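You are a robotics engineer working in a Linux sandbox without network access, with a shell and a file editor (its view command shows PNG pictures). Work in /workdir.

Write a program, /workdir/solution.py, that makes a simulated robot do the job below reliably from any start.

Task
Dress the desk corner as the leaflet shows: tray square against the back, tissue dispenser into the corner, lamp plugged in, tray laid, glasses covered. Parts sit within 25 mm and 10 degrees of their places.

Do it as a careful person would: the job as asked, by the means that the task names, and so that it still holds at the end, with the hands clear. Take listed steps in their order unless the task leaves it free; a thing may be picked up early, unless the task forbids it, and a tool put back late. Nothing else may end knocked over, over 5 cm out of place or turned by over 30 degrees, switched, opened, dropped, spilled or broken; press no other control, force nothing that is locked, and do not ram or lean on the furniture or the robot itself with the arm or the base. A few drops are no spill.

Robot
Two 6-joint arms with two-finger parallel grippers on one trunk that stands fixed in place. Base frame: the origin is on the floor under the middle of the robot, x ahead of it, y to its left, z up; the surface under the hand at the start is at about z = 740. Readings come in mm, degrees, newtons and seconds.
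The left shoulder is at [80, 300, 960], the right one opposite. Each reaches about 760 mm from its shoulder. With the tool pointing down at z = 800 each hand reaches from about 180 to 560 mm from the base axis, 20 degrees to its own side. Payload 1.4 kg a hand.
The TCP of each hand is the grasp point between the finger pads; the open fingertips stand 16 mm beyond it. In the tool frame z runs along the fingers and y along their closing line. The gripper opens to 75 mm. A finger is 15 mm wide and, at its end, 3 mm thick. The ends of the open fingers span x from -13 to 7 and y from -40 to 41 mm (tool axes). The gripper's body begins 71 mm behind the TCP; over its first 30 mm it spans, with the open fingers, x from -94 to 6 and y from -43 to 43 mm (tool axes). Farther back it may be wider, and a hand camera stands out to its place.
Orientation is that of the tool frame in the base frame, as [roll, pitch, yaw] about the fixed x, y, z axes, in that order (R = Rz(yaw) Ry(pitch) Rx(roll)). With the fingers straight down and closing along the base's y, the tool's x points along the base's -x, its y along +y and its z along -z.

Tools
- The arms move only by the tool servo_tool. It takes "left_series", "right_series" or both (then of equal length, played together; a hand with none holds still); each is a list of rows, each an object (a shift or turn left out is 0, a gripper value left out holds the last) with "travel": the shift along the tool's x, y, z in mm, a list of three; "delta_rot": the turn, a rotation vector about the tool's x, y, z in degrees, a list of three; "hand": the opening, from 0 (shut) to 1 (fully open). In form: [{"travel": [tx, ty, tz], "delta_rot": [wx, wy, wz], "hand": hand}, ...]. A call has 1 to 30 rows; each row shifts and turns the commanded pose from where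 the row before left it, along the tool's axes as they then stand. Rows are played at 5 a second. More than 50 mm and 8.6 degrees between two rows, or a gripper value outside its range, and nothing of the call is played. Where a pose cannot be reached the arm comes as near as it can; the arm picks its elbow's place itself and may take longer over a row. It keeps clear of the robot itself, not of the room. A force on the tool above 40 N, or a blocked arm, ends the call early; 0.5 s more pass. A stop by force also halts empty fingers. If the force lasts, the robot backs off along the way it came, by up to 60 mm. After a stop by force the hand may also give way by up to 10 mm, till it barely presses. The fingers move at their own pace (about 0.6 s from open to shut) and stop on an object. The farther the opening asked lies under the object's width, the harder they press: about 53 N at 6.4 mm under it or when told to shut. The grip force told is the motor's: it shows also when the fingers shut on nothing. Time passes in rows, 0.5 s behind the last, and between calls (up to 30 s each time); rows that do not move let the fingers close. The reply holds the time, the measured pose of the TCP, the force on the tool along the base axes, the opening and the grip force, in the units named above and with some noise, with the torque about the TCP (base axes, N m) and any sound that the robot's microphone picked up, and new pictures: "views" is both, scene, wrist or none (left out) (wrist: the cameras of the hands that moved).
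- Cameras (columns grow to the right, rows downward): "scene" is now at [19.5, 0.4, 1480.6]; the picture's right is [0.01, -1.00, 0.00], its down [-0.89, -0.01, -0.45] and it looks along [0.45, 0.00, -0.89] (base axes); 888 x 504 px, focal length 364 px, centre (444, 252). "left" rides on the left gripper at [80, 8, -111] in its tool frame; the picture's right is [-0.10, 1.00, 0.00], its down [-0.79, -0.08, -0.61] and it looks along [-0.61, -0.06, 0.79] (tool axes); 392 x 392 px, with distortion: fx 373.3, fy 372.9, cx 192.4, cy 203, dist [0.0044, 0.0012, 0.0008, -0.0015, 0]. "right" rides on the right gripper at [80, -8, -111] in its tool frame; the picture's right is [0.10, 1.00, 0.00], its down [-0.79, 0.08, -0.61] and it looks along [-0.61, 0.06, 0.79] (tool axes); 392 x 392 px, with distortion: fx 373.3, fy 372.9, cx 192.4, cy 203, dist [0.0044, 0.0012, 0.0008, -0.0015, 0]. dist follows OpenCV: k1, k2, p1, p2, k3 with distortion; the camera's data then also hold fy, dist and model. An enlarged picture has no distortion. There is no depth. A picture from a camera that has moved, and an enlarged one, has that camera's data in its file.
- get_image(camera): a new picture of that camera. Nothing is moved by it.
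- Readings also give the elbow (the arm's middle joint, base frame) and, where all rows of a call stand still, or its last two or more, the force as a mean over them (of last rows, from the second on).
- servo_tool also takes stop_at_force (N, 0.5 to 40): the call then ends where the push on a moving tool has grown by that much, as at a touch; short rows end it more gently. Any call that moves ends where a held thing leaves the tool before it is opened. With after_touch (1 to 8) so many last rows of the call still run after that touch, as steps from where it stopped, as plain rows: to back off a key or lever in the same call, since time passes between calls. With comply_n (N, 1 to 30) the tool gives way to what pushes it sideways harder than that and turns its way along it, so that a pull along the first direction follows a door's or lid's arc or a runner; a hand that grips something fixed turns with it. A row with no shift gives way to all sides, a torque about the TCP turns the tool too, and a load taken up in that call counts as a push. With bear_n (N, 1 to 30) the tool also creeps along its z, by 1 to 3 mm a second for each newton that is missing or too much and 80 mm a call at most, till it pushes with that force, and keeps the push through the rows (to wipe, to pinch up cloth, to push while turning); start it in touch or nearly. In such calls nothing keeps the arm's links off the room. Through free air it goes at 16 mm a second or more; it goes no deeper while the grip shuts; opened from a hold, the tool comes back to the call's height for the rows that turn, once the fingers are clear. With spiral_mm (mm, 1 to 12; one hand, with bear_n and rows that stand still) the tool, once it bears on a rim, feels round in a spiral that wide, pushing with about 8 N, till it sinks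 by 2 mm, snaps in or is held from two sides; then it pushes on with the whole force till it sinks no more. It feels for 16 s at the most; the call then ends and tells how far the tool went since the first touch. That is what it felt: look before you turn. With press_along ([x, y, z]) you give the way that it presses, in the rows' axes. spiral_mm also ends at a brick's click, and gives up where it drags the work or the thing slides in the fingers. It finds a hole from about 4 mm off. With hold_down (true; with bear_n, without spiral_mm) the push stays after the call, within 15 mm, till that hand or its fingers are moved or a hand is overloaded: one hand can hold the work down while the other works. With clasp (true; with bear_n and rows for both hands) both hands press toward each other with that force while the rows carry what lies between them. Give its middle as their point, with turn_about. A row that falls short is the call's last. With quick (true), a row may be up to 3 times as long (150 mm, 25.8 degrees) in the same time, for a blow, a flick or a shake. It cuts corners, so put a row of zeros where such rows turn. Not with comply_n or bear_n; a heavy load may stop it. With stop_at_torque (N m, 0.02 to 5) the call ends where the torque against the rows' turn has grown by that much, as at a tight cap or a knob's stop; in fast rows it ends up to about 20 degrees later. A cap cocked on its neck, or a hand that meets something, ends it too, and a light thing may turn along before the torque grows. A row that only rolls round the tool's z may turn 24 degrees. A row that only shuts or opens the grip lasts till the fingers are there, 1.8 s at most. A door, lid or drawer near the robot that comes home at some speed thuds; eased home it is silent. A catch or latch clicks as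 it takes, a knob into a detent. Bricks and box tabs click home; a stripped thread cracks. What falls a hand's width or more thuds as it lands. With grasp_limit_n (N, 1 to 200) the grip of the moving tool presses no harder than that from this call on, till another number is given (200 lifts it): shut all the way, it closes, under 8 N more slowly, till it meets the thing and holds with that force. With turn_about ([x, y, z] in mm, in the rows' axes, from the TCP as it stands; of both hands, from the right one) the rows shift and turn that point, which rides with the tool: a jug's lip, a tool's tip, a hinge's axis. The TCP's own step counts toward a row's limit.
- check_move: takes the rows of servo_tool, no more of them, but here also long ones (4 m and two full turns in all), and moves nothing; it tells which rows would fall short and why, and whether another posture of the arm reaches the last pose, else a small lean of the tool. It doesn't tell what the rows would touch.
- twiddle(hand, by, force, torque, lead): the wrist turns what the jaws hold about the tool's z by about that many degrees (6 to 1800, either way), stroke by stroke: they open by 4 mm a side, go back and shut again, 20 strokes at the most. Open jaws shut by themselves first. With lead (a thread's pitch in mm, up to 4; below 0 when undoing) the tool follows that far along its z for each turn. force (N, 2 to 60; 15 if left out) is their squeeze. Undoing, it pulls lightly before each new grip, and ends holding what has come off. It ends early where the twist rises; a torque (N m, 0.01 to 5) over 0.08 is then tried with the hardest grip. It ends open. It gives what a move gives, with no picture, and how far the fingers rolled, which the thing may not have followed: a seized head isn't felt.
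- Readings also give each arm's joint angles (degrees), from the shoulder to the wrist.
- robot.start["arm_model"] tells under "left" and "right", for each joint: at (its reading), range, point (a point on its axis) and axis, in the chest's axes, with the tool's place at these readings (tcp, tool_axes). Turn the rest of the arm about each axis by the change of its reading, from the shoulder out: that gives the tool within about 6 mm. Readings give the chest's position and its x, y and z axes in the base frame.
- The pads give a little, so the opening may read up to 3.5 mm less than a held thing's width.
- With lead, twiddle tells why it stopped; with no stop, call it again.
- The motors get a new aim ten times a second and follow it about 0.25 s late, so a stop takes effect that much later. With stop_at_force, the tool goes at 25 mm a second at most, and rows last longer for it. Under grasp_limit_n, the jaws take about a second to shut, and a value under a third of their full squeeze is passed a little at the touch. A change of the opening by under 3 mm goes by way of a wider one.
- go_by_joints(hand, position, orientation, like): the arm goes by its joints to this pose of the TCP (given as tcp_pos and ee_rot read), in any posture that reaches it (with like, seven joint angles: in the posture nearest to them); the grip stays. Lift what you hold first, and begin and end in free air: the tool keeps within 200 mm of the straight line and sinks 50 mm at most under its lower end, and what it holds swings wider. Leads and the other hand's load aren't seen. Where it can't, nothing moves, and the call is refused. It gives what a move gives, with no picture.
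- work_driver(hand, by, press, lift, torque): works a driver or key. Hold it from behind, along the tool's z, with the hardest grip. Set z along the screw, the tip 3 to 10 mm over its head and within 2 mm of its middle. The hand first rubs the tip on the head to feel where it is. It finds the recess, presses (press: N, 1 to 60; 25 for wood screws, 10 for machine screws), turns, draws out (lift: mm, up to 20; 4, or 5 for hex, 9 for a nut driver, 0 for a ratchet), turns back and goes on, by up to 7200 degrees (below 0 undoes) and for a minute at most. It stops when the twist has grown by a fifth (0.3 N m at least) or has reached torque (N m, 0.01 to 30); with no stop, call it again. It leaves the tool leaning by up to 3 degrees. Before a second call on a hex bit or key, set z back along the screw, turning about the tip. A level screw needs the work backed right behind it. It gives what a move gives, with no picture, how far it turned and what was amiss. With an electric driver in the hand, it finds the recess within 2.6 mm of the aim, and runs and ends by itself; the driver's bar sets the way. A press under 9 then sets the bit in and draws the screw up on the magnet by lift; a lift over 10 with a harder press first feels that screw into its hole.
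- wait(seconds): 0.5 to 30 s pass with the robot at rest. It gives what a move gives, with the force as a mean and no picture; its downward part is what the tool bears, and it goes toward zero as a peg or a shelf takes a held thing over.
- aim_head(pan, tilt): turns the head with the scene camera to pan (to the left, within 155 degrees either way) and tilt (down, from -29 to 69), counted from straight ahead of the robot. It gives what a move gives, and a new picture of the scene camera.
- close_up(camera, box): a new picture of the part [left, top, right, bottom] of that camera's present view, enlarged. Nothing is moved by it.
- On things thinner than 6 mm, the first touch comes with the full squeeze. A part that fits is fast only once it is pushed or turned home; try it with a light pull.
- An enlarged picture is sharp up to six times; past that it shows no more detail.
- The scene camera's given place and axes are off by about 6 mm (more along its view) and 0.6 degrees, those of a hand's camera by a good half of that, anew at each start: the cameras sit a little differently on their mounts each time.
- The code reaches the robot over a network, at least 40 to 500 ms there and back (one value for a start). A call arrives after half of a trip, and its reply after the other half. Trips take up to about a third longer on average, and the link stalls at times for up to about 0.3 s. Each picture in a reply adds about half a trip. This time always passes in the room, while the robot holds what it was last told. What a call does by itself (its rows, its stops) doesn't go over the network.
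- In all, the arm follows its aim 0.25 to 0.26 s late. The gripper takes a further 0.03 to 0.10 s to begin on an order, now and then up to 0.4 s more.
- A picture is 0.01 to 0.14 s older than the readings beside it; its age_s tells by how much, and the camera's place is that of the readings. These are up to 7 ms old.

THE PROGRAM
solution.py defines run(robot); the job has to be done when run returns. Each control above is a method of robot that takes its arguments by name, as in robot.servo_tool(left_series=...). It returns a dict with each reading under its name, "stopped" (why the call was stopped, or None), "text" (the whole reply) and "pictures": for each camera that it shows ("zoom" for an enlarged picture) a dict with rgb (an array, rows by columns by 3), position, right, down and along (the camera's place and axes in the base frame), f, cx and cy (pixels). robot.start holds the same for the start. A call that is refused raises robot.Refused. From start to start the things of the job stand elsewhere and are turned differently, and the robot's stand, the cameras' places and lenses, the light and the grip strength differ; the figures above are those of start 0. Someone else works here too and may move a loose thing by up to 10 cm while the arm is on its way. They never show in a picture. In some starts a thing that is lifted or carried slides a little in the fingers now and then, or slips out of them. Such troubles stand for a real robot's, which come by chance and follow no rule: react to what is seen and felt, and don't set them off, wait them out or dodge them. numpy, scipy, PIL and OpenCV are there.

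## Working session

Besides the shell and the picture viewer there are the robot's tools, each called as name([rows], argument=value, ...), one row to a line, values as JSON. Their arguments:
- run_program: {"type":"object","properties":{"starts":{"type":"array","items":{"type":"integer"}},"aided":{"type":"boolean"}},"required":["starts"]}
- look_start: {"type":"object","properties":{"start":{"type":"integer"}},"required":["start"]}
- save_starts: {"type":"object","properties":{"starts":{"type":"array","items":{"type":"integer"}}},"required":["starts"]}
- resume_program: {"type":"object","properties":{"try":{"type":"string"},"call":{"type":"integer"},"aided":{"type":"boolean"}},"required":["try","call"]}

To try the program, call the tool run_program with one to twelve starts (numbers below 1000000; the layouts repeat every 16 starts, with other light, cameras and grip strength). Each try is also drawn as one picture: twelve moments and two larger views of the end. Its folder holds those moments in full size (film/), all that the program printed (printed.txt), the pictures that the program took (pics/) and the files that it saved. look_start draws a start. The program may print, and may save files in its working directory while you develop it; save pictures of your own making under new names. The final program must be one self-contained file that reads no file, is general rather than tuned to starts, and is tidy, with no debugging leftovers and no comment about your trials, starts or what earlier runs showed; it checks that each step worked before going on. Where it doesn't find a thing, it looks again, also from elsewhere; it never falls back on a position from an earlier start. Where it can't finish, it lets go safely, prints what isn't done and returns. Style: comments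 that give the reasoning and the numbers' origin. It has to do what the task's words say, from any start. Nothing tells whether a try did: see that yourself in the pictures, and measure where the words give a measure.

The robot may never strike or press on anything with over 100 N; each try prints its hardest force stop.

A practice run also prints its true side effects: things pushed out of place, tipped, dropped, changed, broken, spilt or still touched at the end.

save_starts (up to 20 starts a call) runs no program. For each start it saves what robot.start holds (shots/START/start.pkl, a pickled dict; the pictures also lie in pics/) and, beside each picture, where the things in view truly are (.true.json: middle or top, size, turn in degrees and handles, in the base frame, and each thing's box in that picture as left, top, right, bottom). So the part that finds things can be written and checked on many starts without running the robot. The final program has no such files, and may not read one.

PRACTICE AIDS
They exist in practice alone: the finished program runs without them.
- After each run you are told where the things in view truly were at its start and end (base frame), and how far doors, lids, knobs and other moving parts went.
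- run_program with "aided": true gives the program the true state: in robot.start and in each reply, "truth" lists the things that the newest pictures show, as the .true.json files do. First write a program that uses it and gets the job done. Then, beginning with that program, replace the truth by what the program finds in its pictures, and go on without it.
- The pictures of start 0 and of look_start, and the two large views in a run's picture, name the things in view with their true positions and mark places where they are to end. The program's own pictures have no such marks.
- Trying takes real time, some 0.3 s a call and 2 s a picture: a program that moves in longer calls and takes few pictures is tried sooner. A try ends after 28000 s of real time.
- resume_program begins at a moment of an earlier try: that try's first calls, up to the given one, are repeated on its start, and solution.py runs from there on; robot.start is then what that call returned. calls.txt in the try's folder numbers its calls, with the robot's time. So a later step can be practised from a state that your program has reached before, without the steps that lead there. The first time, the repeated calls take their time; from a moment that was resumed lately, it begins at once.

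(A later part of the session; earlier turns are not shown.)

```bash
cd /workdir; cat src/c_things.py src/d_kinematics.py
```

```text
# ---------------------------------------------------------------------------
# The things.  Sizes were measured in calibrated close-ups; each frame stands on the thing's foot.
# ---------------------------------------------------------------------------
DESK_Z = 740.0
DESK_AREA = (-370, 350, -660, 778)  # x and y ranges of the desk top, from the foot of the socket
ROBOT_BODY = box(-300, 162, -430, 430, 600, 860)
OPEN = 75.0
PINCH = np.array([1.0, 0, 8])  # the middle of the fingers' ends, in the tool frame
LEANS = (-24, -12, 0, 12, 24, 36, 46)  # beyond this the hand camera comes down to the fingertips' height


def disc(r, z):
    return np.vstack([ring(r, z, ANY, 8), ring(r / 2, z, ANY, 4)])


class Grasp:
    """A way to hold a thing: the tool's pose in the thing's frame, and what the fingers do."""

    def __init__(self, point, heading, lean, size, opening, penalty=0.0, final=True, cant=0):
        T = hand_pose(*point, heading * DEG, lean * DEG, cant * DEG) @ shift(*-PINCH)
        tips = apply(T, [(x, y, z) for x, z in ((6.5, 15.5), (-12, 8)) for y in (-opening / 2, opening / 2)])
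        self.T = shift(0, 0, max(2.5 - tips[:, 2].min(), 0)) @ T  # the fingertips stay off the desk
        self.size, self.opening = size, opening  # the opening that it holds at, and that it comes with
        self.penalty, self.final = penalty + (lean / 60) ** 2, final  # final: fit for the last move

    def fits(self, width):
        return -6 < width - self.size < 4  # the pads give by up to 3.5 mm


class Thing:
    """Something on the desk: how it looks, its bulk, and where it is believed to be."""

    period = 2 * math.pi  # the turn after which it looks the same; 0 if it is round
    step, yaws = 4, [0]  # the spacing of the places that a search tries, and the turns
    variants = (0,)  # turns that the colours can hardly tell apart
    anchor = (0, 0, 0), PALE  # a telling point on it and that point's colour, to narrow the search
    allowance = 25  # mm that it may be off its place
    squeeze, weight, lifted = 30, 1.0, True  # the grip's force and its weight in newtons; whether it is carried
    # How far it may shift and turn in a grip: ahead, along the closing line, up; then about these.
    play = (3, 0.5, 3, 0.5 * DEG, 4 * DEG, 0.7 * DEG)

    def __init__(self):
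        self.T, self.doubt, self.homes = None, 0.0, []  # homes: the poses in which it may belong
        self.skin = np.vstack([solid.skin() for solid in self.solids])

    def solids_at(self, T):
        return [solid.at(T) for solid in self.solids]

    def hulls(self):
        return [solid.hull.at(self.T) for solid in self.solids]

    def guess(self, T, doubt, hulls):
        """It stands flat, so only its place and, unless it is round, its turn are in doubt."""
        reach = norm(self.skin[:, :2]).max()
        return Guess(T, [doubt, doubt, 0.2, 0, 0, doubt / reach if self.period else 0], self.outline, hulls)


class Corner(Thing):
    """The back board and the side board; the origin is on the desk under the socket."""

    name, anchor = "desk corner", ((-9.5, 0, 84.5), PALE)
    variants = (0, -4 * DEG, 4 * DEG, -8 * DEG, 8 * DEG)
    FACE = shift(-9.5, 0, 84.5) @ turn(1, -90 * DEG)  # on the socket's face, z out of it
    solids = [box(0, 20, -210, 410, 0, 165.4), box(-140, 20, 390, 410, 0, 165.4), box(-9.5, 0, -41.5, 41.5, 43, 126)]
    samples = np.vstack([spots(apply(FACE, ring(20, 0, ANY, 12)[:, :3]), PALE, 1),
                         spots(apply(FACE, ring(34, 0, ANY, 12)[:, :3]), BLACK, 1),
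                         spots(grid([0], (-60, 60), (60, 83, 106)), WOOD, 1)])

    def outline(self, eye):
        h = 165.4
        holes = [placed(shift(12), ring(3.7, 0, DARK, 10))] + [placed(shift(-8, y), ring(2.9, 0, DARK, 10))
                                                               for y in (-9.5, 9.5)]
        E = np.vstack([line((0, -210, h), (0, 390, h), (1, 0, 0), BRIGHT, 40),
                       line((0, -210, 0), (0, 390, 0), (0, 0, 1), DARK, 20),
                       line((0, -210, 0), (0, -210, h), (0, 1, 0), DARK, 14),
                       line((-140, 390, h), (0, 390, h), (0, 1, 0), BRIGHT, 12),
                       line((-140, 390, 0), (0, 390, 0), (0, 1, 0), DARK, 6),
                       placed(self.FACE, np.vstack([ring(25.6, 0, BRIGHT)] + holes)),
                       block((-9.5, -41.1, 43.4), (0, 41.1, 125.6), 1, eye, DARK, norm(eye) / 60)])
        hidden = [solid.hull.hides(eye, E[:, :3], -2) for solid in self.solids]
        return E[~np.any(hidden, axis=0)]


class Leaflet(Thing):
    """An A3 sheet that leans back on a stand."""

    name, anchor = "leaflet", ((-96, -190, 20), PALE)
    step, yaws = 7, np.arange(-30, 31, 2) * DEG  # it faces the reader
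    FACE = shift(-24, 0, 138) @ turn(1, -58.6 * DEG)
    solids = [Solid(160, 210, -8, 0, T=FACE), box(-20, 97, -210, 210, 0, 135)]
    samples = np.vstack([spots(apply(FACE, rounded(140, 202, 0, 0, ANY, 40)[:, :3]), PALE, 1),
                         spots(grid([-115], range(-200, 201, 40), [0]), WOOD, 0.7),  # the wall behind is pale too
                         spots(apply(FACE, grid((-140, -115), (-224, 224), [0])), PALE, -0.3)])

    def outline(self, eye):
        return placed(self.FACE, rounded(148.5, 210, 0, 0, BRIGHT, 15))


class Tray(Thing):
    name, period, anchor = "tray", math.pi, ((0, 0, 3), BLACK)
    step, yaws = 8, np.arange(0, 180, 4) * DEG
    FLOOR = 4.0
    bulk = Solid(133.5, 164, 0, 18, 24)
    solids = ([box(x - 7, x + 7, -156, 156, 0, 18, 6) for x in (-126.5, 126.5)]
              + [box(-126, 126, y - 7, y + 7, 0, 18, 6) for y in (-157, 157)])
    # Too large to lift by one rim, it is slid by it.  From a rim's middle it slews least.
    # The grip is high, on the lip: lower down, the sloping wall would cant the hand.
    squeeze, lifted, play = 25, False, (3, 1, 0.3, 0, 0, 3 * DEG)
    DRAG = 1.3  # its friction on the desk, in newtons
    grasps = [Grasp(apply(turn(2, side * 90 * DEG), ((129, 159.5)[side % 2], along, 16.5)), side * 90 + heading, lean,
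                    11.5, 36, (along / 90) ** 2)
              for side in range(4) for along in (0, -45, 45, -90, 90) for heading in (-90, 90) for lean in LEANS[:-1]]
    samples = np.vstack([spots(rounded(124, 155, 20, 15, ANY, 45), BLACK, 1),
                         spots(rounded(146, 177, 30, 17, ANY, 45), BLACK, -1)])

    def hulls(self):
        return [Solid(125, 156, 0, 1, 24).hull.at(self.T)] + super().hulls()

    def outline(self, eye):
        E = rounded(130, 160.5, 20.5, 14.5, DARK, 12)  # the middle of its round lip
        out = unit(np.cross(E[:, 3:6], eye - E[:, :3]))
        E[:, :3] -= 3.5 * out * np.sign((out * E[:, 6:9]).sum(1))[:, None]
        return E


class Dispenser(Thing):
    name, period, anchor = "tissue dispenser", math.pi, ((0, 0, 58), PALE)
    step, yaws = 6, np.arange(0, 180, 5) * DEG
    solids = [Solid(114, 54, 0, 58, 3)]
    # Too wide for the jaws, it is held by spreading the fingertips in its slot, above the tissues.
    squeeze, weight, play = 200, 2.0, (3, 1, 2, 1 * DEG, 3 * DEG, 2 * DEG)
    grasps = [Grasp((0, 0, 57.5), heading, lean, 25.6, 0) for heading in (0, 180) for lean in LEANS[:-1]]
    samples = np.vstack([spots(rounded(106, 46, 0, 58, ANY, 25), PALE, 1),
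                         spots(rounded(126, 66, 0, 58, ANY, 25), PALE, -0.6)])

    def outline(self, eye):
        return np.vstack([block((-114, -54, 0), (114, 54, 58), 3.6, eye, BRIGHT, 10), ring(65.5, 58, DARK, ry=18.3)])


class Lamp(Thing):
    """Upright, the pins along x."""

    name, anchor = "lamp", ((0, 0, 62), PALE)
    step, yaws = 3, np.arange(0, 360, 15) * DEG
    variants = (0, -15 * DEG, 15 * DEG)
    solids = [Solid(14, 21, 0, 62, 4), box(-27, -14, -15, 15, 23, 55, 6), box(14, 30, -12, 12, 20, 46)]
    PINS, TIPS = 16.0, np.array([30.0, 0, 30])  # the pins' length, and the point amid their tips
    # Held in line with its pins, so that plugging doesn't twist it in the fingers.
    squeeze, weight, play = 200, 0.5, (2, 0.5, 3, 0.5 * DEG, 0.7 * DEG, 0.5 * DEG)
    grasps = ([Grasp((0, 0, 42), heading, lean, 42, 62, final=False) for heading in (0, 180) for lean in LEANS[:-1]]
              + [Grasp((0, 0, 32), 0, lean, 42, 62) for lean in (46, 52)])
    samples = np.vstack([spots(grid((-8, 0, 8), (-15, 0, 15), [62]), PALE, 1),
                         spots(grid([-20], (-6, 0, 6), (36, 44)), YELLOW, 1),
                         spots(grid([24], (-14, 0, 14), [62]), PALE, -0.4),
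                         spots(ring(52, 31, ANY, 10), PALE, -0.4)])

    def outline(self, eye):
        # The dome is half an ellipsoid: a ball's outline, squeezed.
        middle, half = np.array([-14, 0, 39]), np.array([13, 16.7, 16.7])
        toward = unit((eye - middle) / half)
        ball = ring(1, 1 / norm((eye - middle) / half), ANY, 32)
        side = unit(np.cross(toward, (1, 0, 0.01)))
        axes = np.array([side, np.cross(toward, side), toward]) * half
        dome = edges(middle + ball[:, :3] @ axes, unit(ball[:, 3:6] @ axes), unit(ball[:, 6:9] @ axes), ANY)
        parts = [dome[dome[:, 0] < -14.5]]
        for y, z, r in ((0, 43, 3.1), (-9.5, 23, 2.4), (9.5, 23, 2.4)):
            out = unit(np.cross((1, 0, 0), eye - (22, y, z)))
            parts += [line((17, y, z) + k * r * out, (28, y, z) + k * r * out, -k * out, ANY, 3) for k in (-1, 1)]
        E = np.vstack(parts + [block((-14, -21.25, -0.3), (14, 21.25, 62.4), 5, eye, ANY, 4)])
        return E[~np.any([solid.hull.hides(eye, E[:, :3], -3) for solid in self.solids[:2]], axis=0)]


class Bottle(Thing):
    name, period, anchor = "bottle", 0, ((0, 0, 130), BLUE)
    solids = [cylinder(25, 0, 102), cylinder(19, 102, 113), cylinder(14, 113, 137)]
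    weight = 2.2
    grasps = ([Grasp((0, 0, 82), 0, lean, 49, OPEN) for lean in LEANS + (56,)]
              + [Grasp((0, 0, 128), 0, lean, 27.6, 55, 1.5) for lean in LEANS + (56,)])
    # Samples of round things have x toward the eye.
    samples = np.vstack([spots(disc(10, 137), BLUE, 1), spots(ring(28, 132, ANY, 8), BLUE, -0.5),
                         spots(ring(24.7, 62, ANY, 5, -0.8, 1.6), PALE, 0.3),
                         spots(ring(24.7, 45, ANY, 5, -0.8, 1.6), BLUE, 0.3)])

    def outline(self, eye):
        return np.vstack([arc(13.8, 137, eye, COOL, False), arc(13.8, 122, eye, COOL), arc(22.5, 0, eye, MILKY),
                          flanks(13.8, 123, 13.8, 136, eye, COOL, 3), flanks(24.7, 10, 24.7, 80, eye, MILKY, 10),
                          arc(24.7, 75.5, eye, DARK), arc(24.7, 49.6, eye, BRIGHT), arc(24.7, 40.2, eye, COOL)])


class Remote(Thing):
    """Keys up, x toward the red power key."""

    name, anchor = "remote", ((77.2, 12, 19), RED)
    step, yaws = 2.5, np.arange(0, 360, 4) * DEG
    solids = [Solid(88, 21, 0, 19, 4)]
    # Narrow openings and grips near an end get it away from a board; a canted hand reaches farther.
    grasps = [Grasp((x, 0, 0), heading, lean, 42, opening, (x / 45) ** 2 + 12 / (opening - 44) + abs(cant) / 3, cant=cant)
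              for x in (0, -30, 30, -55, 55, -78, 78) for heading in (0, 180) for lean in LEANS
              for opening, cant in ((62, 0), (52, 0), (48, 0), (48, -5), (48, 5), (54, -10), (54, 10))]
    # Its keys still tell it where it lies black on the black tray.
    samples = np.vstack([spots(grid((-80, -60, -50, 0, 14, 27), (-13, 13), [18]), BLACK, 1),
                         spots(rounded(104, 40, 0, 10, ANY, 30), BLACK, -0.4), spots((14.4, 0, 19), BLACK, -0.5),
                         spots((77.2, 12, 19), RED, 0.5), spots((-36.7, 13.8, 19), RED, 0.3)])

    def outline(self, eye):
        keys = [placed(shift(x, y), rounded(hx, hy, 0, 19, kind, 4)) for x, y, hx, hy, kind in
                ((14.4, 0, 6.2, 5.8, BRIGHT), (77.2, 12, 4.3, 4.8, WARM), (-36.7, 13.8, 3.8, 3.8, WARM),
                 (-36.7, -4.4, 3.8, 3.8, WARM))]
        return np.vstack([block((-88, -21, 0), (88, 21, 18), 5, eye, DARK, 10)] + keys)


class Tumbler(Thing):
    name, period, anchor = "tumbler", 0, ((0, 0, 41), GLASS)
    solids = [cylinder(27, 41, 82), cylinder(25.2, 0, 41)]
    squeeze = 15
    grasps = [Grasp((0, 0, 58), 0, lean, 52, OPEN) for lean in LEANS + (56,)]
    samples = np.vstack([spots(np.vstack([disc(18, z) for z in (2, 41, 80)]), GLASS, 1),
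                         spots(grid([0], (-36, 36), (0, 27, 54, 82)), GLASS, -0.6),
                         spots(ring(33, 0, ANY, 4, -1, 2), GLASS, -0.3),
                         spots(ring(36, 82, ANY, 4, math.pi - 1, 2), GLASS, -0.3)])

    def outline(self, eye):
        return np.vstack([arc(26.9, 82, eye, MILKY, False, 16), arc(23.4, 0, eye, MILKY, True, 16),
                          flanks(23.4, 0, 26.9, 82, eye, MILKY, 12)])


class Cover(Thing):
    name, period, anchor = "cover", 0, ((0, 0, 17), PALE)
    solids = [cylinder(30.5, 0, 17)]
    SEAT = 66.5  # its foot's height over that of the glass that it covers
    squeeze, weight, allowance = 5, 0.0, 15  # it is only paper
    grasps = [Grasp((0, 0, 0), 0, lean, 60, OPEN) for lean in LEANS]
    samples = np.vstack([spots(disc(26.5, 17), PALE, 1), spots(ring(42, 10, ANY, 12), PALE, -1)])

    def outline(self, eye):
        return np.vstack([ring(23.8, 17, DARK), arc(29.3, 17, eye, MILKY, False, 16), arc(30.3, 0, eye, MILKY, True, 16),
                          flanks(30.3, 1, 30.3, 15, eye, MILKY, 3)])


# ---------------------------------------------------------------------------
# The arms' kinematics and bulk
# ---------------------------------------------------------------------------
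# Joints here: shoulder yaw, shoulder, elbow, wrist pitch, wrist yaw, roll.  Link lengths and
# ranges are those of robot.start["arm_model"], with the zero where the arm points straight up.
SIDES = {"left": 1, "right": -1}
UPPER_ARM, FOREARM, WRIST, TOOL = 264.0, np.array([-60.0, 0, 245]), 73.8, np.array([44.0, 0, 166.5])
ELBOW_STRAIGHT = math.atan2(-FOREARM[0], FOREARM[2])
JOINT_LOW = np.array([-148, -88, 14, -88, -88, -118]) * DEG
JOINT_HIGH = np.array([148, 118, 175, 88, 88, 118]) * DEG
JOINT_AXES = (2, 1, 1, 1, 0, 2)
STIFFNESS = np.array([80, 80, 80, 10, 10, 10])  # N m a radian: torque readings against command offsets
NO_LOAD = np.zeros(3), np.zeros(3)  # a load is a force in the base frame and its point in the tool frame


def link_frames(side, q):
    """Poses of the arm's foot, of its links and, last, of the tool."""
    q = np.moveaxis(np.asarray(q, float), -1, 0)
    frames = [shift(60, 300 * SIDES[side], 960)]
    for axis, angle, link in zip(JOINT_AXES, q,
                                 ((20, 0, 0), (0, 0, UPPER_ARM), FOREARM, (0, 0, WRIST), (0, 0, 0), TOOL)):
        frames.append(frames[-1] @ turn(axis, angle) @ shift(*link))
    return frames


def tool_at(side, q):
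    return link_frames(side, q)[-1]


def joints_for(side, T):
    """Joint angles for tool poses, and the least angle left to a limit (below 0: out of reach)."""
    wrist = apply(T, -TOOL) - (60, 300 * SIDES[side], 960)
    yaw = np.arctan2(wrist[..., 1], wrist[..., 0])
    R = turn(2, -yaw) @ T
    pitch = np.arctan2(R[..., 0, 2], R[..., 2, 2]) % (2 * math.pi)
    out = norm(wrist[..., :2]) - 20 - WRIST * np.sin(pitch)
    up = wrist[..., 2] - WRIST * np.cos(pitch)
    fore = norm(FOREARM)
    cosine = (out ** 2 + up ** 2 - UPPER_ARM ** 2 - fore ** 2) / (2 * UPPER_ARM * fore)
    bend = np.arccos(np.clip(cosine, -1, 1))
    shoulder = np.arctan2(out, up) - np.arctan2(fore * np.sin(bend), UPPER_ARM + fore * np.cos(bend))
    elbow = bend + ELBOW_STRAIGHT
    q = np.stack([yaw, shoulder, elbow, pitch - shoulder - elbow,
                  -np.arcsin(np.clip(R[..., 1, 2], -1, 1)), np.arctan2(R[..., 1, 0], R[..., 1, 1])], -1)
    # The last 16 degrees of the elbow add only 5 mm of reach, less than the readings are off.
    stretch = bend - 16 * DEG - 5 * np.maximum(np.abs(cosine) - 1, 0)
    return q, np.minimum(np.minimum(q - JOINT_LOW, JOINT_HIGH - q).min(-1), stretch)


# Balls (x, y, z, radius) in the tool frame.  A finger's y counts from its pad; its wedge shape
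# was measured in hand camera pictures, the gripper's body is as the robot's data give it.
FINGER_BALLS = np.array([(3, 1.5, 13, 3), (-3, 1.5, 11, 3), (-10, 1.5, 7, 3), (2, 3, 1, 4), (-14, 2, 0, 3),
                         (2, 4, -12, 4.5), (-12, 3, -12, 4), (-26, 2, -12, 3), (-1, 8, -28, 8), (-20, 5, -28, 6),
                         (-40, 3, -28, 4), (-4, 12, -48, 11), (-28, 10, -48, 11), (-55, 8, -50, 9),
                         (-8, 18, -66, 14), (-44, 18, -70, 14), (-80, 18, -70, 14)])
BODY_BALLS = np.array([(x, y, -88, 18) for x in (-78, -44, -10) for y in (-27, 0, 27)]
                      + [(-44, 0, z, 35) for z in (-120, -145, -170)]
                      + [(x, 0, -140, 12) for x in (5, 30, 55, 75)])
CAMERA_BALL = np.array([87, 8, -120, 20])
# Balls in the frames of the forearm (3) and of the wrist (4), whose motor stands out 95 mm ahead.
LINK_BALLS = {3: np.array([(0, 0, z, 42) for z in range(0, -250, -50)]),
              4: np.vstack([(0, 0, 0, 42), (0, 0, -37, 42), grid((-55, -78), (-16, 16), (-20, 16), [18])])}
# What each arm has to avoid of the robot: its body, the head's pole and the other arm's foot.
ROBOT_PARTS = {side: [ROBOT_BODY, box(-90, 30, -50, 50, 860, 1550, 40),
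                      box(-20, 140, -300 * sign - 80, -300 * sign + 80, 860, 1300, 60)] for side, sign in SIDES.items()}


def hand_balls(side, width):
    finger = FINGER_BALLS + (0, width / 2, 0, 0)
    return np.vstack([finger, finger * (1, -1, 1, 1), BODY_BALLS, CAMERA_BALL * (1, SIDES[side], 1, 1)])


def joint_torques(frames, force, point):
    """Torque (N m) about each joint of a force at a point."""
    return np.stack([(np.cross(point - frame[..., :3, 3], force) * frame[..., :3, axis]).sum(-1) / 1000
                     for frame, axis in zip(frames, JOINT_AXES)], -1)


def load_torques(frames, load):
    return joint_torques(frames, load[0], apply(frames[6], load[1]))


def gravity_torques(frames):
    """Torque of the links' weight; each weight is an estimate, borne by so many joints."""
    at = [frame[..., :3, 3] for frame in frames]
    links = [(11.8, (at[1] + at[2]) / 2, 2), (9.8, (at[2] + at[3]) / 2, 3), (8.3, at[4], 4),
             (6.9, apply(frames[5], 70 * UP), 5)]
    return sum(joint_torques(frames, -weight * UP, point) * (np.arange(6) < count) for weight, point, count in links)


# The true hand is not where the motors say.  The gap is modelled as small shifts (axes 0 to 2) and
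# turns (3 to 5) in the link frames: (frame, axis, typical size).  The last six terms stand for what
# the others miss; they hold only near the posture in which they were seen.  SAG and GIVE are the
# unread turn of each joint for one N m of the arm's weight and of a load.  All of these come from
# comparing readings with hand camera poses.
ERROR_TERMS = [(0, 0, 8.5), (0, 1, 3.5), (0, 2, 2), (0, 3, 0.3 * DEG), (0, 4, 1 * DEG), (0, 5, 0.45 * DEG),
               (1, 2, 0.4), (1, 3, 0.2 * DEG), (1, 4, 0.4 * DEG), (2, 2, 0.6), (2, 4, 0.3 * DEG), (2, 5, 0.4 * DEG),
               (3, 4, 1.8 * DEG), (4, 0, 1.2), (4, 3, 1.3 * DEG), (5, 5, 2.4 * DEG),
               *[(6, axis, 0.9) for axis in range(3)], *[(6, axis, 0.25 * DEG) for axis in range(3, 6)]]
SAG = np.array([0.053, 0.053, 0.144, 0.32, 0.3, 0.3]) * DEG
GIVE = np.array([0.17, 0.056, 0.056, 0.05, 0.05, 0.05]) * DEG


def error_rates(side, q, load):
    """The tool's twist for one typical size of each error term, and the twist from the sag."""
    frames = link_frames(side, q)
    back = inv(frames[6])
    seen_from_tool = [back @ frame for frame in frames]

    def rate(frame, axis):
        way, origin = seen_from_tool[frame][..., :3, axis % 3], seen_from_tool[frame][..., :3, 3]
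        return np.concatenate([way, 0 * way] if axis < 3 else [np.cross(origin, way), way], -1)

    give = SAG * gravity_torques(frames) + GIVE * load_torques(frames, load)
    sag = sum(rate(joint, 3 + axis) * give[..., joint, None] for joint, axis in enumerate(JOINT_AXES))
    return np.stack([0.2 * sag] + [size * rate(frame, axis) for frame, axis, size in ERROR_TERMS], -1), sag
```

```bash
cd /workdir; cat src/e_arm.py src/f_desk.py
```

```text
# ---------------------------------------------------------------------------
# Moving an arm, and knowing where its hand truly is
# ---------------------------------------------------------------------------
PARKED = np.array([120, -10, 95, 80, 0, 0]) * DEG  # beside the trunk, out of the scene camera's sight
BRISK, STEADY, GENTLE = 32.0, 16.0, 5.0  # mean mm a row; the fastest rows are half as long again


def finger_outline(width):
    """The fingers' edges as the hand camera sees them, in the tool frame."""
    def part(a, b, side, inward, count, start, end):
        a, b = [(np.array(p) + (0, width / 2, 0)) * (1, side, 1) for p in (a, b)]
        return line(a + (b - a) * start, a + (b - a) * end, inward, DARK, count)

    tip, knee, heel = (6.35, 2.6, 14.6), (6.55, 7.35, -12.6), (6.7, 24, -52.5)
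    parts = []
    for side in (-1, 1):
        parts += [part(tip, knee, side, (0, -side, 0), 12, 0.1, 0.9),
                  part(knee, heel, side, (0, -side, 0), 16, 0.1, 0.6)]
        if width > 20:
            parts.append(part((-11.2, -0.4, 7.2), (-51.6, 2.5, -36.7), side, (0, side, 0), 12, 0.2, 0.9))
    return np.vstack(parts)


def finger_screens(width):
    """Hulls, in the tool frame, of what the hand hides from its own camera."""
    hulls = [Hull.around(grid((-90, 7), (-70, 70), (-66, -100)))]
    end = [(9, -1.5, 18), (9, 5, 18), (-13, -1.5, 12), (9, 10, -12), (-35, -1.5, -12), (9, -1.5, -12)]
    root = [(9, -1.5, -10), (9, 9, -10), (-34, -1.5, -10), (9, 28, -52), (9, 28, -70), (-85, 0, -70), (9, 0, -70)]
    return hulls + [Hull.around((np.array(points) + (0, width / 2, 0)) * (1, side, 1))
                    for points in (end, root) for side in (-1, 1)]


class Arm:
    def __init__(self, robot, side):
        self.robot, self.side = robot, side
        self.parked = PARKED * (SIDES[side], 1, 1, 1, 1, 1)
        self.errors, self.covariance = np.zeros(len(ERROR_TERMS) + 1), np.eye(len(ERROR_TERMS) + 1)
        self.held, self.hold, self.grasp = None, None, None  # hold: the held thing's pose in the tool frame
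        self.load, self.mishaps = NO_LOAD, Counter()  # mishaps: how often each grasp has gone wrong
        self.q, self.mount = None, None  # mount: the camera's pose in the tool frame
        self.read(robot.start)
        self.aim = self.reading  # the commanded pose, from which the next rows count

    # -- where the hand is --------------------------------------------------
    def read(self, reply):
        T = shift(*reply[self.side + "_tcp_pos"])
        T[:3, :3] = Rotation.from_euler("xyz", reply[self.side + "_ee_rot"], degrees=True).as_matrix()
        self.width, self.told = reply[self.side + "_grip_width"], reply.get("text", "")
        before, self.reading, self.q = self.q, T, joints_for(self.side, T)[0]
        if before is not None:  # the local error terms fade over some 60 degrees of joint travel
            keep = np.r_[np.ones(len(self.errors) - 6), np.full(6, math.exp(-norm(self.q - before) / (60 * DEG)))]
            self.errors = self.errors * keep
            self.covariance = self.covariance * np.outer(keep, keep) + np.diag(1 - keep ** 2)
        self.carry_along()

    def carry_along(self):
        if self.held:
            T = self.T @ self.hold
            if not self.held.lifted:  # it stays flat on the desk, however the hand tilts
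                pinch = apply(inv(self.hold), PINCH)
                T = standing(*apply(T, pinch)[:2], DESK_Z, yaw_of(T)) @ shift(*-pinch[:2])
            self.held.T = T

    def error(self, q):
        rates, sag = error_rates(self.side, q, self.load)
        return twist(rates @ self.errors + sag)

    @property
    def T(self):
        """The tool's true pose."""
        return self.reading @ self.error(self.q)

    @property
    def is_parked(self):
        return np.abs(self.q - self.parked).max() < 5 * DEG

    def postures(self, T, rounds=1):
        """Joint readings that truly bring the tool to T, and the angle left to the limits."""
        q, slack = joints_for(self.side, T)
        for _ in range(rounds):
            q, slack = joints_for(self.side, T @ inv(self.error(q)))
        return q, slack

    def guess(self):
        rates = error_rates(self.side, self.q, self.load)[0]
        return Guess(self.T, np.linalg.cholesky(rates @ self.covariance @ rates.T))

    def learn(self, guess):
        """Kalman update of the error terms from a fitted guess of the present pose."""
        gain = self.covariance @ error_rates(self.side, self.q, self.load)[0].T @ inv(guess.root).T
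        self.errors = self.errors + gain @ guess.u
        self.covariance = self.covariance - gain @ (np.eye(6) - guess.covariance) @ gain.T
        self.carry_along()

    def view(self):
        view = View(self.send(self.aim[None], views="wrist")["pictures"][self.side])
        if self.mount is None:
            self.mount = inv(self.reading) @ view.T
        view.T = self.T @ self.mount
        view.screens = [hull.at(inv(self.mount)) for hull in finger_screens(self.width)]
        return view

    def calibrate_mount(self):
        """Find the camera's place on the hand from the fingers' outlines at three openings."""
        root = np.diag([2.4, 1.6, 4.6] + [0.2 * DEG] * 3)  # the mounts' scatter, in the camera's axes
        for width in (OPEN, 35, 0):
            self.grip(width)
            view = self.view()
            view.screens = []
            gap = self.width if width else -2.1  # shut pads are pressed in
            mount, fingers = Guess(self.mount, root), Guess(np.eye(4), np.zeros(6), lambda _: finger_outline(gap))
            fit_outlines(view, mount, np.eye(4), [fingers], (18, 12, 8, 5, 3, 2.5))
            if fingers.share > 0.5:
                self.mount, root = mount.T, root @ np.linalg.cholesky(mount.covariance)
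        self.grip(OPEN)

    def clearance(self, q, width, solids, loaded=False):
        """For each posture, the least gap from the arm, and its load, to the solids and to the robot."""
        frames = link_frames(self.side, q)
        tool, hand = frames[6] @ self.error(q), hand_balls(self.side, width)
        parts = [(tool, hand)] + [(tool @ inv(frames[6]) @ frames[k], balls) for k, balls in LINK_BALLS.items()]
        centres = np.concatenate([apply(T, balls[:, :3]) for T, balls in parts], 1)
        radii = np.concatenate([balls[:, 3] for _, balls in parts])
        # The fingers have to come near the desk top, the rest should not.
        above = (centres[..., 2] - radii)[:, 2 * len(FINGER_BALLS):].min(1) - DESK_Z - Tray.FLOOR
        # The servo keeps the hand off the robot by its readings, so both poses have to be clear.
        found = [above, gaps(solids + ROBOT_PARTS[self.side], centres, radii),
                 gaps([ROBOT_BODY], apply(frames[6], hand[:, :3]), hand[:, 3]) - 2]
        if loaded and self.held:
            found.append(gaps(solids + ROBOT_PARTS[self.side], apply(tool @ self.hold, self.held.skin), 0))
        return np.min(found, axis=0)

    # -- moving -------------------------------------------------------------
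    def send(self, poses, width=None, **options):
        """Play one row for each commanded pose; returns the last reply."""
        steps = twist_of(inv(np.concatenate([self.aim[None], poses[:-1]])) @ poses)
        rows = [{"travel": step[:3].tolist(), "delta_rot": (step[3:] / DEG).tolist()} for step in steps]
        if width is not None:
            rows[0]["hand"] = float(np.clip(width / OPEN, 0, 1))
        for first in range(0, len(rows), 30):
            reply = self.robot.servo_tool(**{self.side + "_series": rows[first:first + 30]}, **options)
            self.read(reply)
            self.aim = poses[first:first + 30][-1]
            # A row that falls short also ends the call, but only the text says so.
            if reply["stopped"] or "out of reach" in self.told:
                self.aim = self.reading
                raise Trouble(f"the {self.side} arm stopped: {reply['stopped'] or 'out of reach'}")
            if self.held and not self.grasp.fits(self.width):
                raise Trouble(f"the {self.held.name} slipped out of the fingers")
        return reply

    def grip(self, width, force=200):
        self.send(np.array([self.aim] * (1 if force == 200 else 4)), width, grasp_limit_n=force)

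    def lag(self):
        """How far each joint stays behind its command through friction (measured in small steps)."""
        shoulder = abs(gravity_torques(link_frames(self.side, self.q))[1])
        return np.array([0.17, 0.17 + 0.03 * shoulder, 0.17, 0.13, 0.2, 0.15]) * DEG

    def command(self, q):
        """The command that holds these postures against the load, were there no friction."""
        return q - load_torques(link_frames(self.side, q), self.load) / STIFFNESS

    def follow(self, q, pace, width=None, **options):
        """Move along closely spaced postures, easing in and out."""
        lag, poses = self.lag(), tool_at(self.side, q)
        extra = joints_for(self.side, self.aim)[0] - self.command(self.q)
        lead = np.clip(extra, -lag, lag)
        # What the command had beyond friction fades out, so that a change of load comes softly.
        fading = 1 + int(np.abs(extra - lead).max() / (1.5 * DEG))
        steps = twist_of(inv(poses[:-1]) @ poses[1:])
        # A row may shift 50 mm and turn 8.6 degrees, so a degree counts as 7 mm.
        way = np.r_[0, np.cumsum(np.maximum(norm(steps[:, :3]), 7 * norm(steps[:, 3:]) / DEG) + 1e-6)]
        t = np.linspace(0, 1, math.ceil(way[-1] / pace) + fading + 1)[1:]
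        t = t - 0.3 * np.sin(2 * math.pi * t) / (2 * math.pi) * (1 if pace == BRISK else 2)
        rows = np.stack([np.interp(t * way[-1], way, angles) for angles in q.T], 1)
        commands = self.command(rows) + np.outer(np.maximum(1 - np.arange(1, len(t) + 1) / fading, 0), extra - lead)
        for command, step in zip(commands, np.diff(np.vstack([self.q, rows]), axis=0)):
            lead = np.clip(lead + 4 * step, -lag, lag)  # each joint is led by its lag in the way that it goes
            command += lead
        self.send(tool_at(self.side, np.vstack([commands, commands[-1]])), width, **options)

    def line(self, T):
        """Postures along the straight way from here to the true pose T."""
        q, slack = self.postures(between(self.T, T, 12), 2)
        if slack[1:].min() < -6 * DEG or np.abs(np.diff(q, axis=0)).max() > 30 * DEG:
            raise Trouble(f"the {self.side} arm can't go straight there")
        return q

    def reach(self, T, pace=STEADY, width=None, **options):
        self.follow(self.line(T), pace, width, **options)

    def carry(self, place, pace=GENTLE, push=None, point=None):
        """Move the load straight to this pose; it bears its weight, or pushes with a force at a point of it.

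        The joints are so soft that a command beyond a surface would skid along it.  So the command
        stays at the surface, and each joint is led by just the angle that yields the force.
        """
        force = self.held.weight * UP if push is None else push
        self.load = -force, apply(self.hold, self.held.skin.mean(0) if point is None else point)
        self.reach(place @ inv(self.hold), pace)

    def relax(self):
        T, self.load = self.T, NO_LOAD
        self.reach(T)

    def settle(self, T, tolerance=1.0, tries=3):
        """Nudge the joints till the tool is within tolerance of the true pose T."""
        for _ in range(tries):
            if norm(self.T[:3, 3] - T[:3, 3]) < tolerance:
                break
            wanted, command = self.postures(T, 2)[0], joints_for(self.side, self.aim)[0]
            way, extra = np.sign(wanted - self.q), command - self.command(self.q)
            # A joint that goes on keeps the lead that it has; one that turns back first crosses its friction.
            led = self.command(wanted) + way * np.clip(way * extra, self.lag() * 0.8, 2.5 * DEG)
            command = np.where(np.abs(wanted - self.q) > 0.04 * DEG, led, command)
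            self.send(tool_at(self.side, np.array([command] * 2)))

    def reset_aim(self, q):
        """Command a posture in absolute terms, which rids the rows' origin of any drift."""
        T = tool_at(self.side, q)
        angles = Rotation.from_matrix(T[:3, :3]).as_euler("xyz", degrees=True)
        self.read(self.robot.go_by_joints(hand=self.side, position=T[:3, 3].tolist(), orientation=angles.tolist()))
        self.aim = T


# ---------------------------------------------------------------------------
# What is known of the desk
# ---------------------------------------------------------------------------
class Sighting:
    """A thing's outline fitted to a picture near a trial pose, and how far the picture bears it out."""

    def __init__(self, view, thing, guess):
        self.T, self.guess = guess.T, guess
        poses = facing(view, thing, self.T[None])
        samples = thing.samples[view.sees(apply(poses[0], thing.samples[:, :3]), guess.hulls)]
        weight = np.abs(samples[:, 4]).sum()
        self.visible = weight / np.abs(thing.samples[:, 4]).sum()
        self.colour = colour_scores(view, samples, poses)[0] / max(weight, 0.1)
        self.merit = (self.colour + guess.share) * math.sqrt(self.visible)
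        self.in_sight = self.visible > 0.3 and guess.seen >= 15
        # True sightings reach 0.7 or more in both measures; look-alikes fail in at least one.
        self.holds = self.in_sight and min(self.colour, guess.share) > 0.45 and self.colour + guess.share > 1.25
        # From low down the colour samples miss, but an outline that stays put tells enough.
        self.stays = self.holds or guess.seen >= 12 and guess.share > 0.7
        self.gone = not self.stays and guess.seen >= 12


def facing(view, thing, poses):
    """The poses, turned toward the eye if the thing is round."""
    if thing.period:
        return poses
    eye = apply(inv(poses), view.eye)
    return poses @ turn(2, np.arctan2(eye[:, 1], eye[:, 0]))


class Desk:
    def __init__(self, robot):
        self.robot = robot
        self.corner, self.leaflet, self.tray, self.dispenser = Corner(), Leaflet(), Tray(), Dispenser()
        self.lamp, self.remote = Lamp(), Remote()
        self.bottles, self.tumblers, self.covers = [Bottle(), Bottle()], [Tumbler(), Tumbler()], [Cover(), Cover()]
        # The most distinct things are sought first, so that they can't be taken for the others.
        self.loose = [self.tray, self.dispenser, *self.bottles, self.lamp, *self.covers, self.remote, *self.tumblers]
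        self.uneven = []  # places where a load came down on something unseen
        self.plain, self.given_scene_pose, self.scene_pose, self.wood = None, None, None, {}

    def known(self, *without):
        return [t for t in [self.corner, self.leaflet] + self.loose if t.T is not None and t not in without]

    def solids(self, *without):
        return [solid for thing in self.known(*without) for solid in thing.solids_at(thing.T)]

    def hulls(self, *without):
        return [ROBOT_BODY.hull] + [hull for thing in self.known(*without) for hull in thing.hulls()]

    def places(self, step, margin=0):
        """Points all over the desk top; before the corner is found, all over the arms' range."""
        if self.corner.T is None:
            return grid(np.arange(250, 850, step), np.arange(-450, 550, step), [DESK_Z])
        x0, x1, y0, y1 = np.array(DESK_AREA) + (margin, -margin, margin, -margin)
        return apply(self.corner.T, grid(np.arange(x0, x1, step), np.arange(y0, y1, step), [0]))

    def floor(self, places):
        """The height at which something stands at these places: on the tray or on the desk."""
        if self.tray.T is None:
            return np.full(len(places), DESK_Z)
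        return DESK_Z + Tray.FLOOR * (Tray.bulk.at(self.tray.T).distance(places * (1, 1, 0) + (DESK_Z + 9) * UP) < 0)

    def find_wood(self, view, camera):
        """Take the wood's colour from the warmer half of the bare desk; if little shows, from before."""
        points = self.places(12, 20)
        points = points[view.sees(points, self.hulls()) & (self.floor(points) == DESK_Z)]
        if len(points) > 30 or camera not in self.wood:
            shades = sample(view.shade, view.project(points)) if len(points) > 30 else view.shade.reshape(-1, 3)
            self.wood[camera] = np.median(shades[shades[:, 1] >= np.median(shades[:, 1])], axis=0)
        view.wood = self.wood[camera]

    def sighting(self, view, thing, T, doubt):
        """Fit the thing's outline, starting from T, which may be off by doubt."""
        guess = thing.guess(T, doubt, self.hulls(thing))
        reach = np.clip(1.5 * doubt * view.f / norm(T[:3, 3] - view.eye), 4, 20)
        fit_outlines(view, Guess(view.T, np.zeros(6)), np.eye(4), [guess], (reach, 0.7 * reach, 0.4 * reach + 2, 3, 2.5))
        return Sighting(view, thing, guess)

    def search(self, view, thing):
        """Look for the thing all over the picture; returns the best sighting that holds, if any."""
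        places = self.places(thing.step)
        if thing is not self.tray:
            places[:, 2] = self.floor(places)
        point, colour = thing.anchor
        near = cv2.dilate(view.colour(colour), np.ones((3, 3)))
        places = places[sample(near, view.project(places + point[2] * UP), cv2.BORDER_CONSTANT) > 0]
        places = places[view.sees(places + point[2] * UP, self.hulls(thing))]
        places = places[gaps(self.solids(thing), places[:, None] + 12 * UP, 0) > 8]
        trials = [facing(view, thing, standing(*places.T, yaw) @ shift(-point[0], -point[1])) for yaw in thing.yaws]
        scores = np.array([colour_scores(view, thing.samples, poses) for poses in trials])
        which, scores, found = scores.argmax(0), scores.max(0) / np.abs(thing.samples[:, 4]).sum(), []
        while len(scores) and scores.max() > 0.1 and len(found) < 4 * len(thing.variants):
            k = scores.argmax()
            found += [self.sighting(view, thing, trials[which[k]][k] @ turn(2, variant), 2 * thing.step)
                      for variant in thing.variants]
            scores[norm(places - places[k]) < 5 * thing.step] = -1
        found += [self.sighting(view, thing, home, 6) for home in thing.homes
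                  if not any(norm(home[:3, 3] - other.T[:3, 3]) < 30 for other in self.known(thing, self.tray))]
        return max((s for s in found if s.holds), key=lambda s: s.merit, default=None)

    def scene_view(self):
        """The scene camera's picture at twice its size, put together from four close-ups."""
        plain = self.plain
        height, width = plain["rgb"].shape[:2]
        whole = dict(plain, rgb=np.zeros((2 * height, 2 * width, 3), np.uint8),
                     f=2 * plain["f"], cx=2 * plain["cx"], cy=2 * plain["cy"])
        for left, top in grid((0, width // 2), (0, height // 2)).tolist():
            part = self.robot.close_up(camera="scene", box=[left, top, left + width // 2, top + height // 2])
            part = part["pictures"]["zoom"]
            scale = whole["f"] / part["f"]
            to_whole = np.array([[scale, 0, whole["cx"] - 0.5 - scale * (part["cx"] - 0.5)],
                                 [0, scale, whole["cy"] - 0.5 - scale * (part["cy"] - 0.5)]])
            cv2.warpAffine(part["rgb"], to_whole, (2 * width, 2 * height), whole["rgb"], cv2.INTER_NEAREST,
                           cv2.BORDER_TRANSPARENT)
        view = View(whole)
        if self.scene_pose is not None:
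            view.T = self.scene_pose
        self.find_wood(view, "scene")
        return view

    def calibrate_scene(self, view):
        """Fit the scene camera's pose to the robot's own front edge and to everything known."""
        def front_edge(_):
            sides = [line((135, y, 860), (160, y, 860), (0, -y, 0), DARK, 6) for y in (-430, 430)]
            front = [line((162, -430, 860), (162, 430, 860), (-1, 0, 0), kind, 40) for kind in (DARK, COOL)]
            return np.vstack(sides + front)

        things = [thing for thing in self.known() if thing is not self.leaflet]
        camera = Guess(self.given_scene_pose, [5, 5, 7] + [0.6 * DEG] * 3)
        camera.u = np.linalg.solve(camera.root, twist_of(inv(camera.base) @ view.T))
        guesses = [thing.guess(thing.T, 15, self.hulls(thing)) for thing in things]
        fit_outlines(view, camera, np.eye(4), guesses + [Guess(np.eye(4), [0.5, 0.5, 0.5, 0, 0, 0], front_edge)],
                     (20, 14, 10, 6, 4, 3, 2.5) if len(things) == 1 else (4, 3, 2.5))
        self.scene_pose = view.T
        for thing, guess in zip(things, guesses):
            thing.T = guess.T

    def update(self, view, doubt):
        """Check each thing where it is believed to be, then search for those that are missing."""
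        for thing in self.known(self.corner):
            sighting = max((self.sighting(view, thing, thing.T, off) for off in (3, 10)), key=lambda s: s.merit)
            if sighting.holds:
                thing.T, thing.doubt = sighting.T, doubt
            elif sighting.visible > 0.6:
                thing.T = None
        self.seek_missing(view, doubt)

    def seek_missing(self, view, doubt):
        for thing in [self.leaflet] + self.loose:
            if thing.T is None:
                sighting = self.search(view, thing)
                if sighting:
                    thing.T, thing.doubt = sighting.T, doubt

    def find_corner(self):
        """Find the socket, with the head turned elsewhere if need be; from then on the head stays as it is."""
        for pan, tilt in ((0, 60), (0, 50), (20, 55), (-20, 55)):
            self.plain = self.robot.aim_head(pan=pan, tilt=tilt)["pictures"]["scene"]
            view = self.scene_view()
            sighting = self.search(view, self.corner)
            if sighting:
                self.corner.T, self.given_scene_pose = sighting.T, view.T
                self.calibrate_scene(view)
                self.find_wood(view, "scene")
                self.seek_missing(view, 1.0)
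                self.calibrate_scene(view)
                return self.update(view, 1.0)
        raise Trouble("the socket is not in sight")

    def survey(self):
        """Look over the desk with the scene camera; the arms must be out of its sight."""
        view = self.scene_view()
        self.update(view, 1.0)
        return view

    def glance(self, arm):
        """Look with the hand camera, which corrects the hand's pose and the things in sight.

        Returns the view and a sighting for each thing that should show in it.
        """
        view = arm.view()
        self.find_wood(view, arm.side)
        sightings = {arm.held: self.look_at_load(view, arm)} if arm.held else {}

        def fresh(things):
            return [thing.guess(thing.T, max(thing.doubt, 0.5), self.hulls(thing)) for thing in things]

        things = self.known(arm.held, self.leaflet)
        parts = [guess.edges_in(view) for guess in fresh(things)]
        things, E = [thing for thing, part in zip(things, parts) if len(part) > 5], np.vstack(parts)
        if not things:
            return view, sightings
        # How far off the edges may show, as an angle: from the hand's turns and from its shifts.
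        root = arm.guess().root
        spread = norm(root[3:]).max() + norm(root[:3]).max() / np.median(norm(E[:, :3] - view.eye))
        reach = np.clip(2 * spread * view.f, 6, 16)
        starts = [view.T] + (rough_aims(view, E, min(2 * spread, 8 * DEG), 3) if spread > 1.3 * DEG else [])
        fits = []
        for start in starts:
            hand, guesses = arm.guess(), fresh(things)
            hand.u = np.linalg.solve(hand.root, twist_of(inv(hand.base) @ start @ inv(arm.mount)))
            agreed = fit_outlines(view, hand, arm.mount, guesses, (reach, 0.8 * reach, 0.5 * reach + 1, 4, 3, 2.5))
            fits.append((agreed - hand.u @ hand.u, hand, guesses))
        _, hand, guesses = max(fits, key=lambda fit: fit[0])
        view.T = hand.T @ arm.mount
        self.last_hand = hand  # DEV
        if hand.share > 0.45 and hand.seen > 20:
            arm.learn(hand)
        for thing, guess in zip(things, guesses):
            sightings[thing] = Sighting(view, thing, guess)
            if sightings[thing].stays and thing is not self.corner:
                thing.T, thing.doubt = guess.T, 1.0
        return view, sightings

    def look_at_load(self, view, arm):
        """See how the held thing lies in the fingers: as before, or else sunk or swung between the pads."""
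        thing, tool = arm.held, arm.T
        pinch = standing(*apply(tool, PINCH), heading_of(tool))

        def fitted(sunk, swung, reaches):
            T = pinch @ shift(0, 0, -sunk) @ turn(1, swung * DEG) @ inv(pinch) @ thing.T
            axes, point = (inv(T) @ pinch)[:3, :3], (inv(T) @ pinch)[:3, 3]
            rates = np.block([[axes, np.cross(point, axes.T).T], [np.zeros((3, 3)), axes]])
            guess = Guess(T, rates * thing.play, thing.outline, self.hulls(thing))
            fit_outlines(view, Guess(view.T, np.zeros(6)), np.eye(4), [guess], reaches)
            return guess

        def merit(guess):
            return guess.share - 0.01 * norm(apply(guess.T, thing.skin) - apply(thing.T, thing.skin)).mean() ** 0.5

        wide = (20, 13, 8, 4, 3, 2.5)
        guess = max(fitted(0, 0, (7, 4, 3, 2.5)), fitted(0, 0, wide), key=merit)
        if guess.share < 0.92 and thing.lifted:
            slid = max((fitted(*slide, wide) for slide in grid((0, 6, 12, 19), range(-27, 28, 9))), key=merit)
            # Among so many tries one fits a little better by chance; a real slide halves the misfit.
            if 1.05 - slid.share < 0.5 * (1.05 - guess.share):
                guess = slid
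        if guess.share > 0.5:
            arm.hold, thing.T = arm.hold @ inv(thing.T) @ guess.T, guess.T
        return Sighting(view, thing, guess)
```

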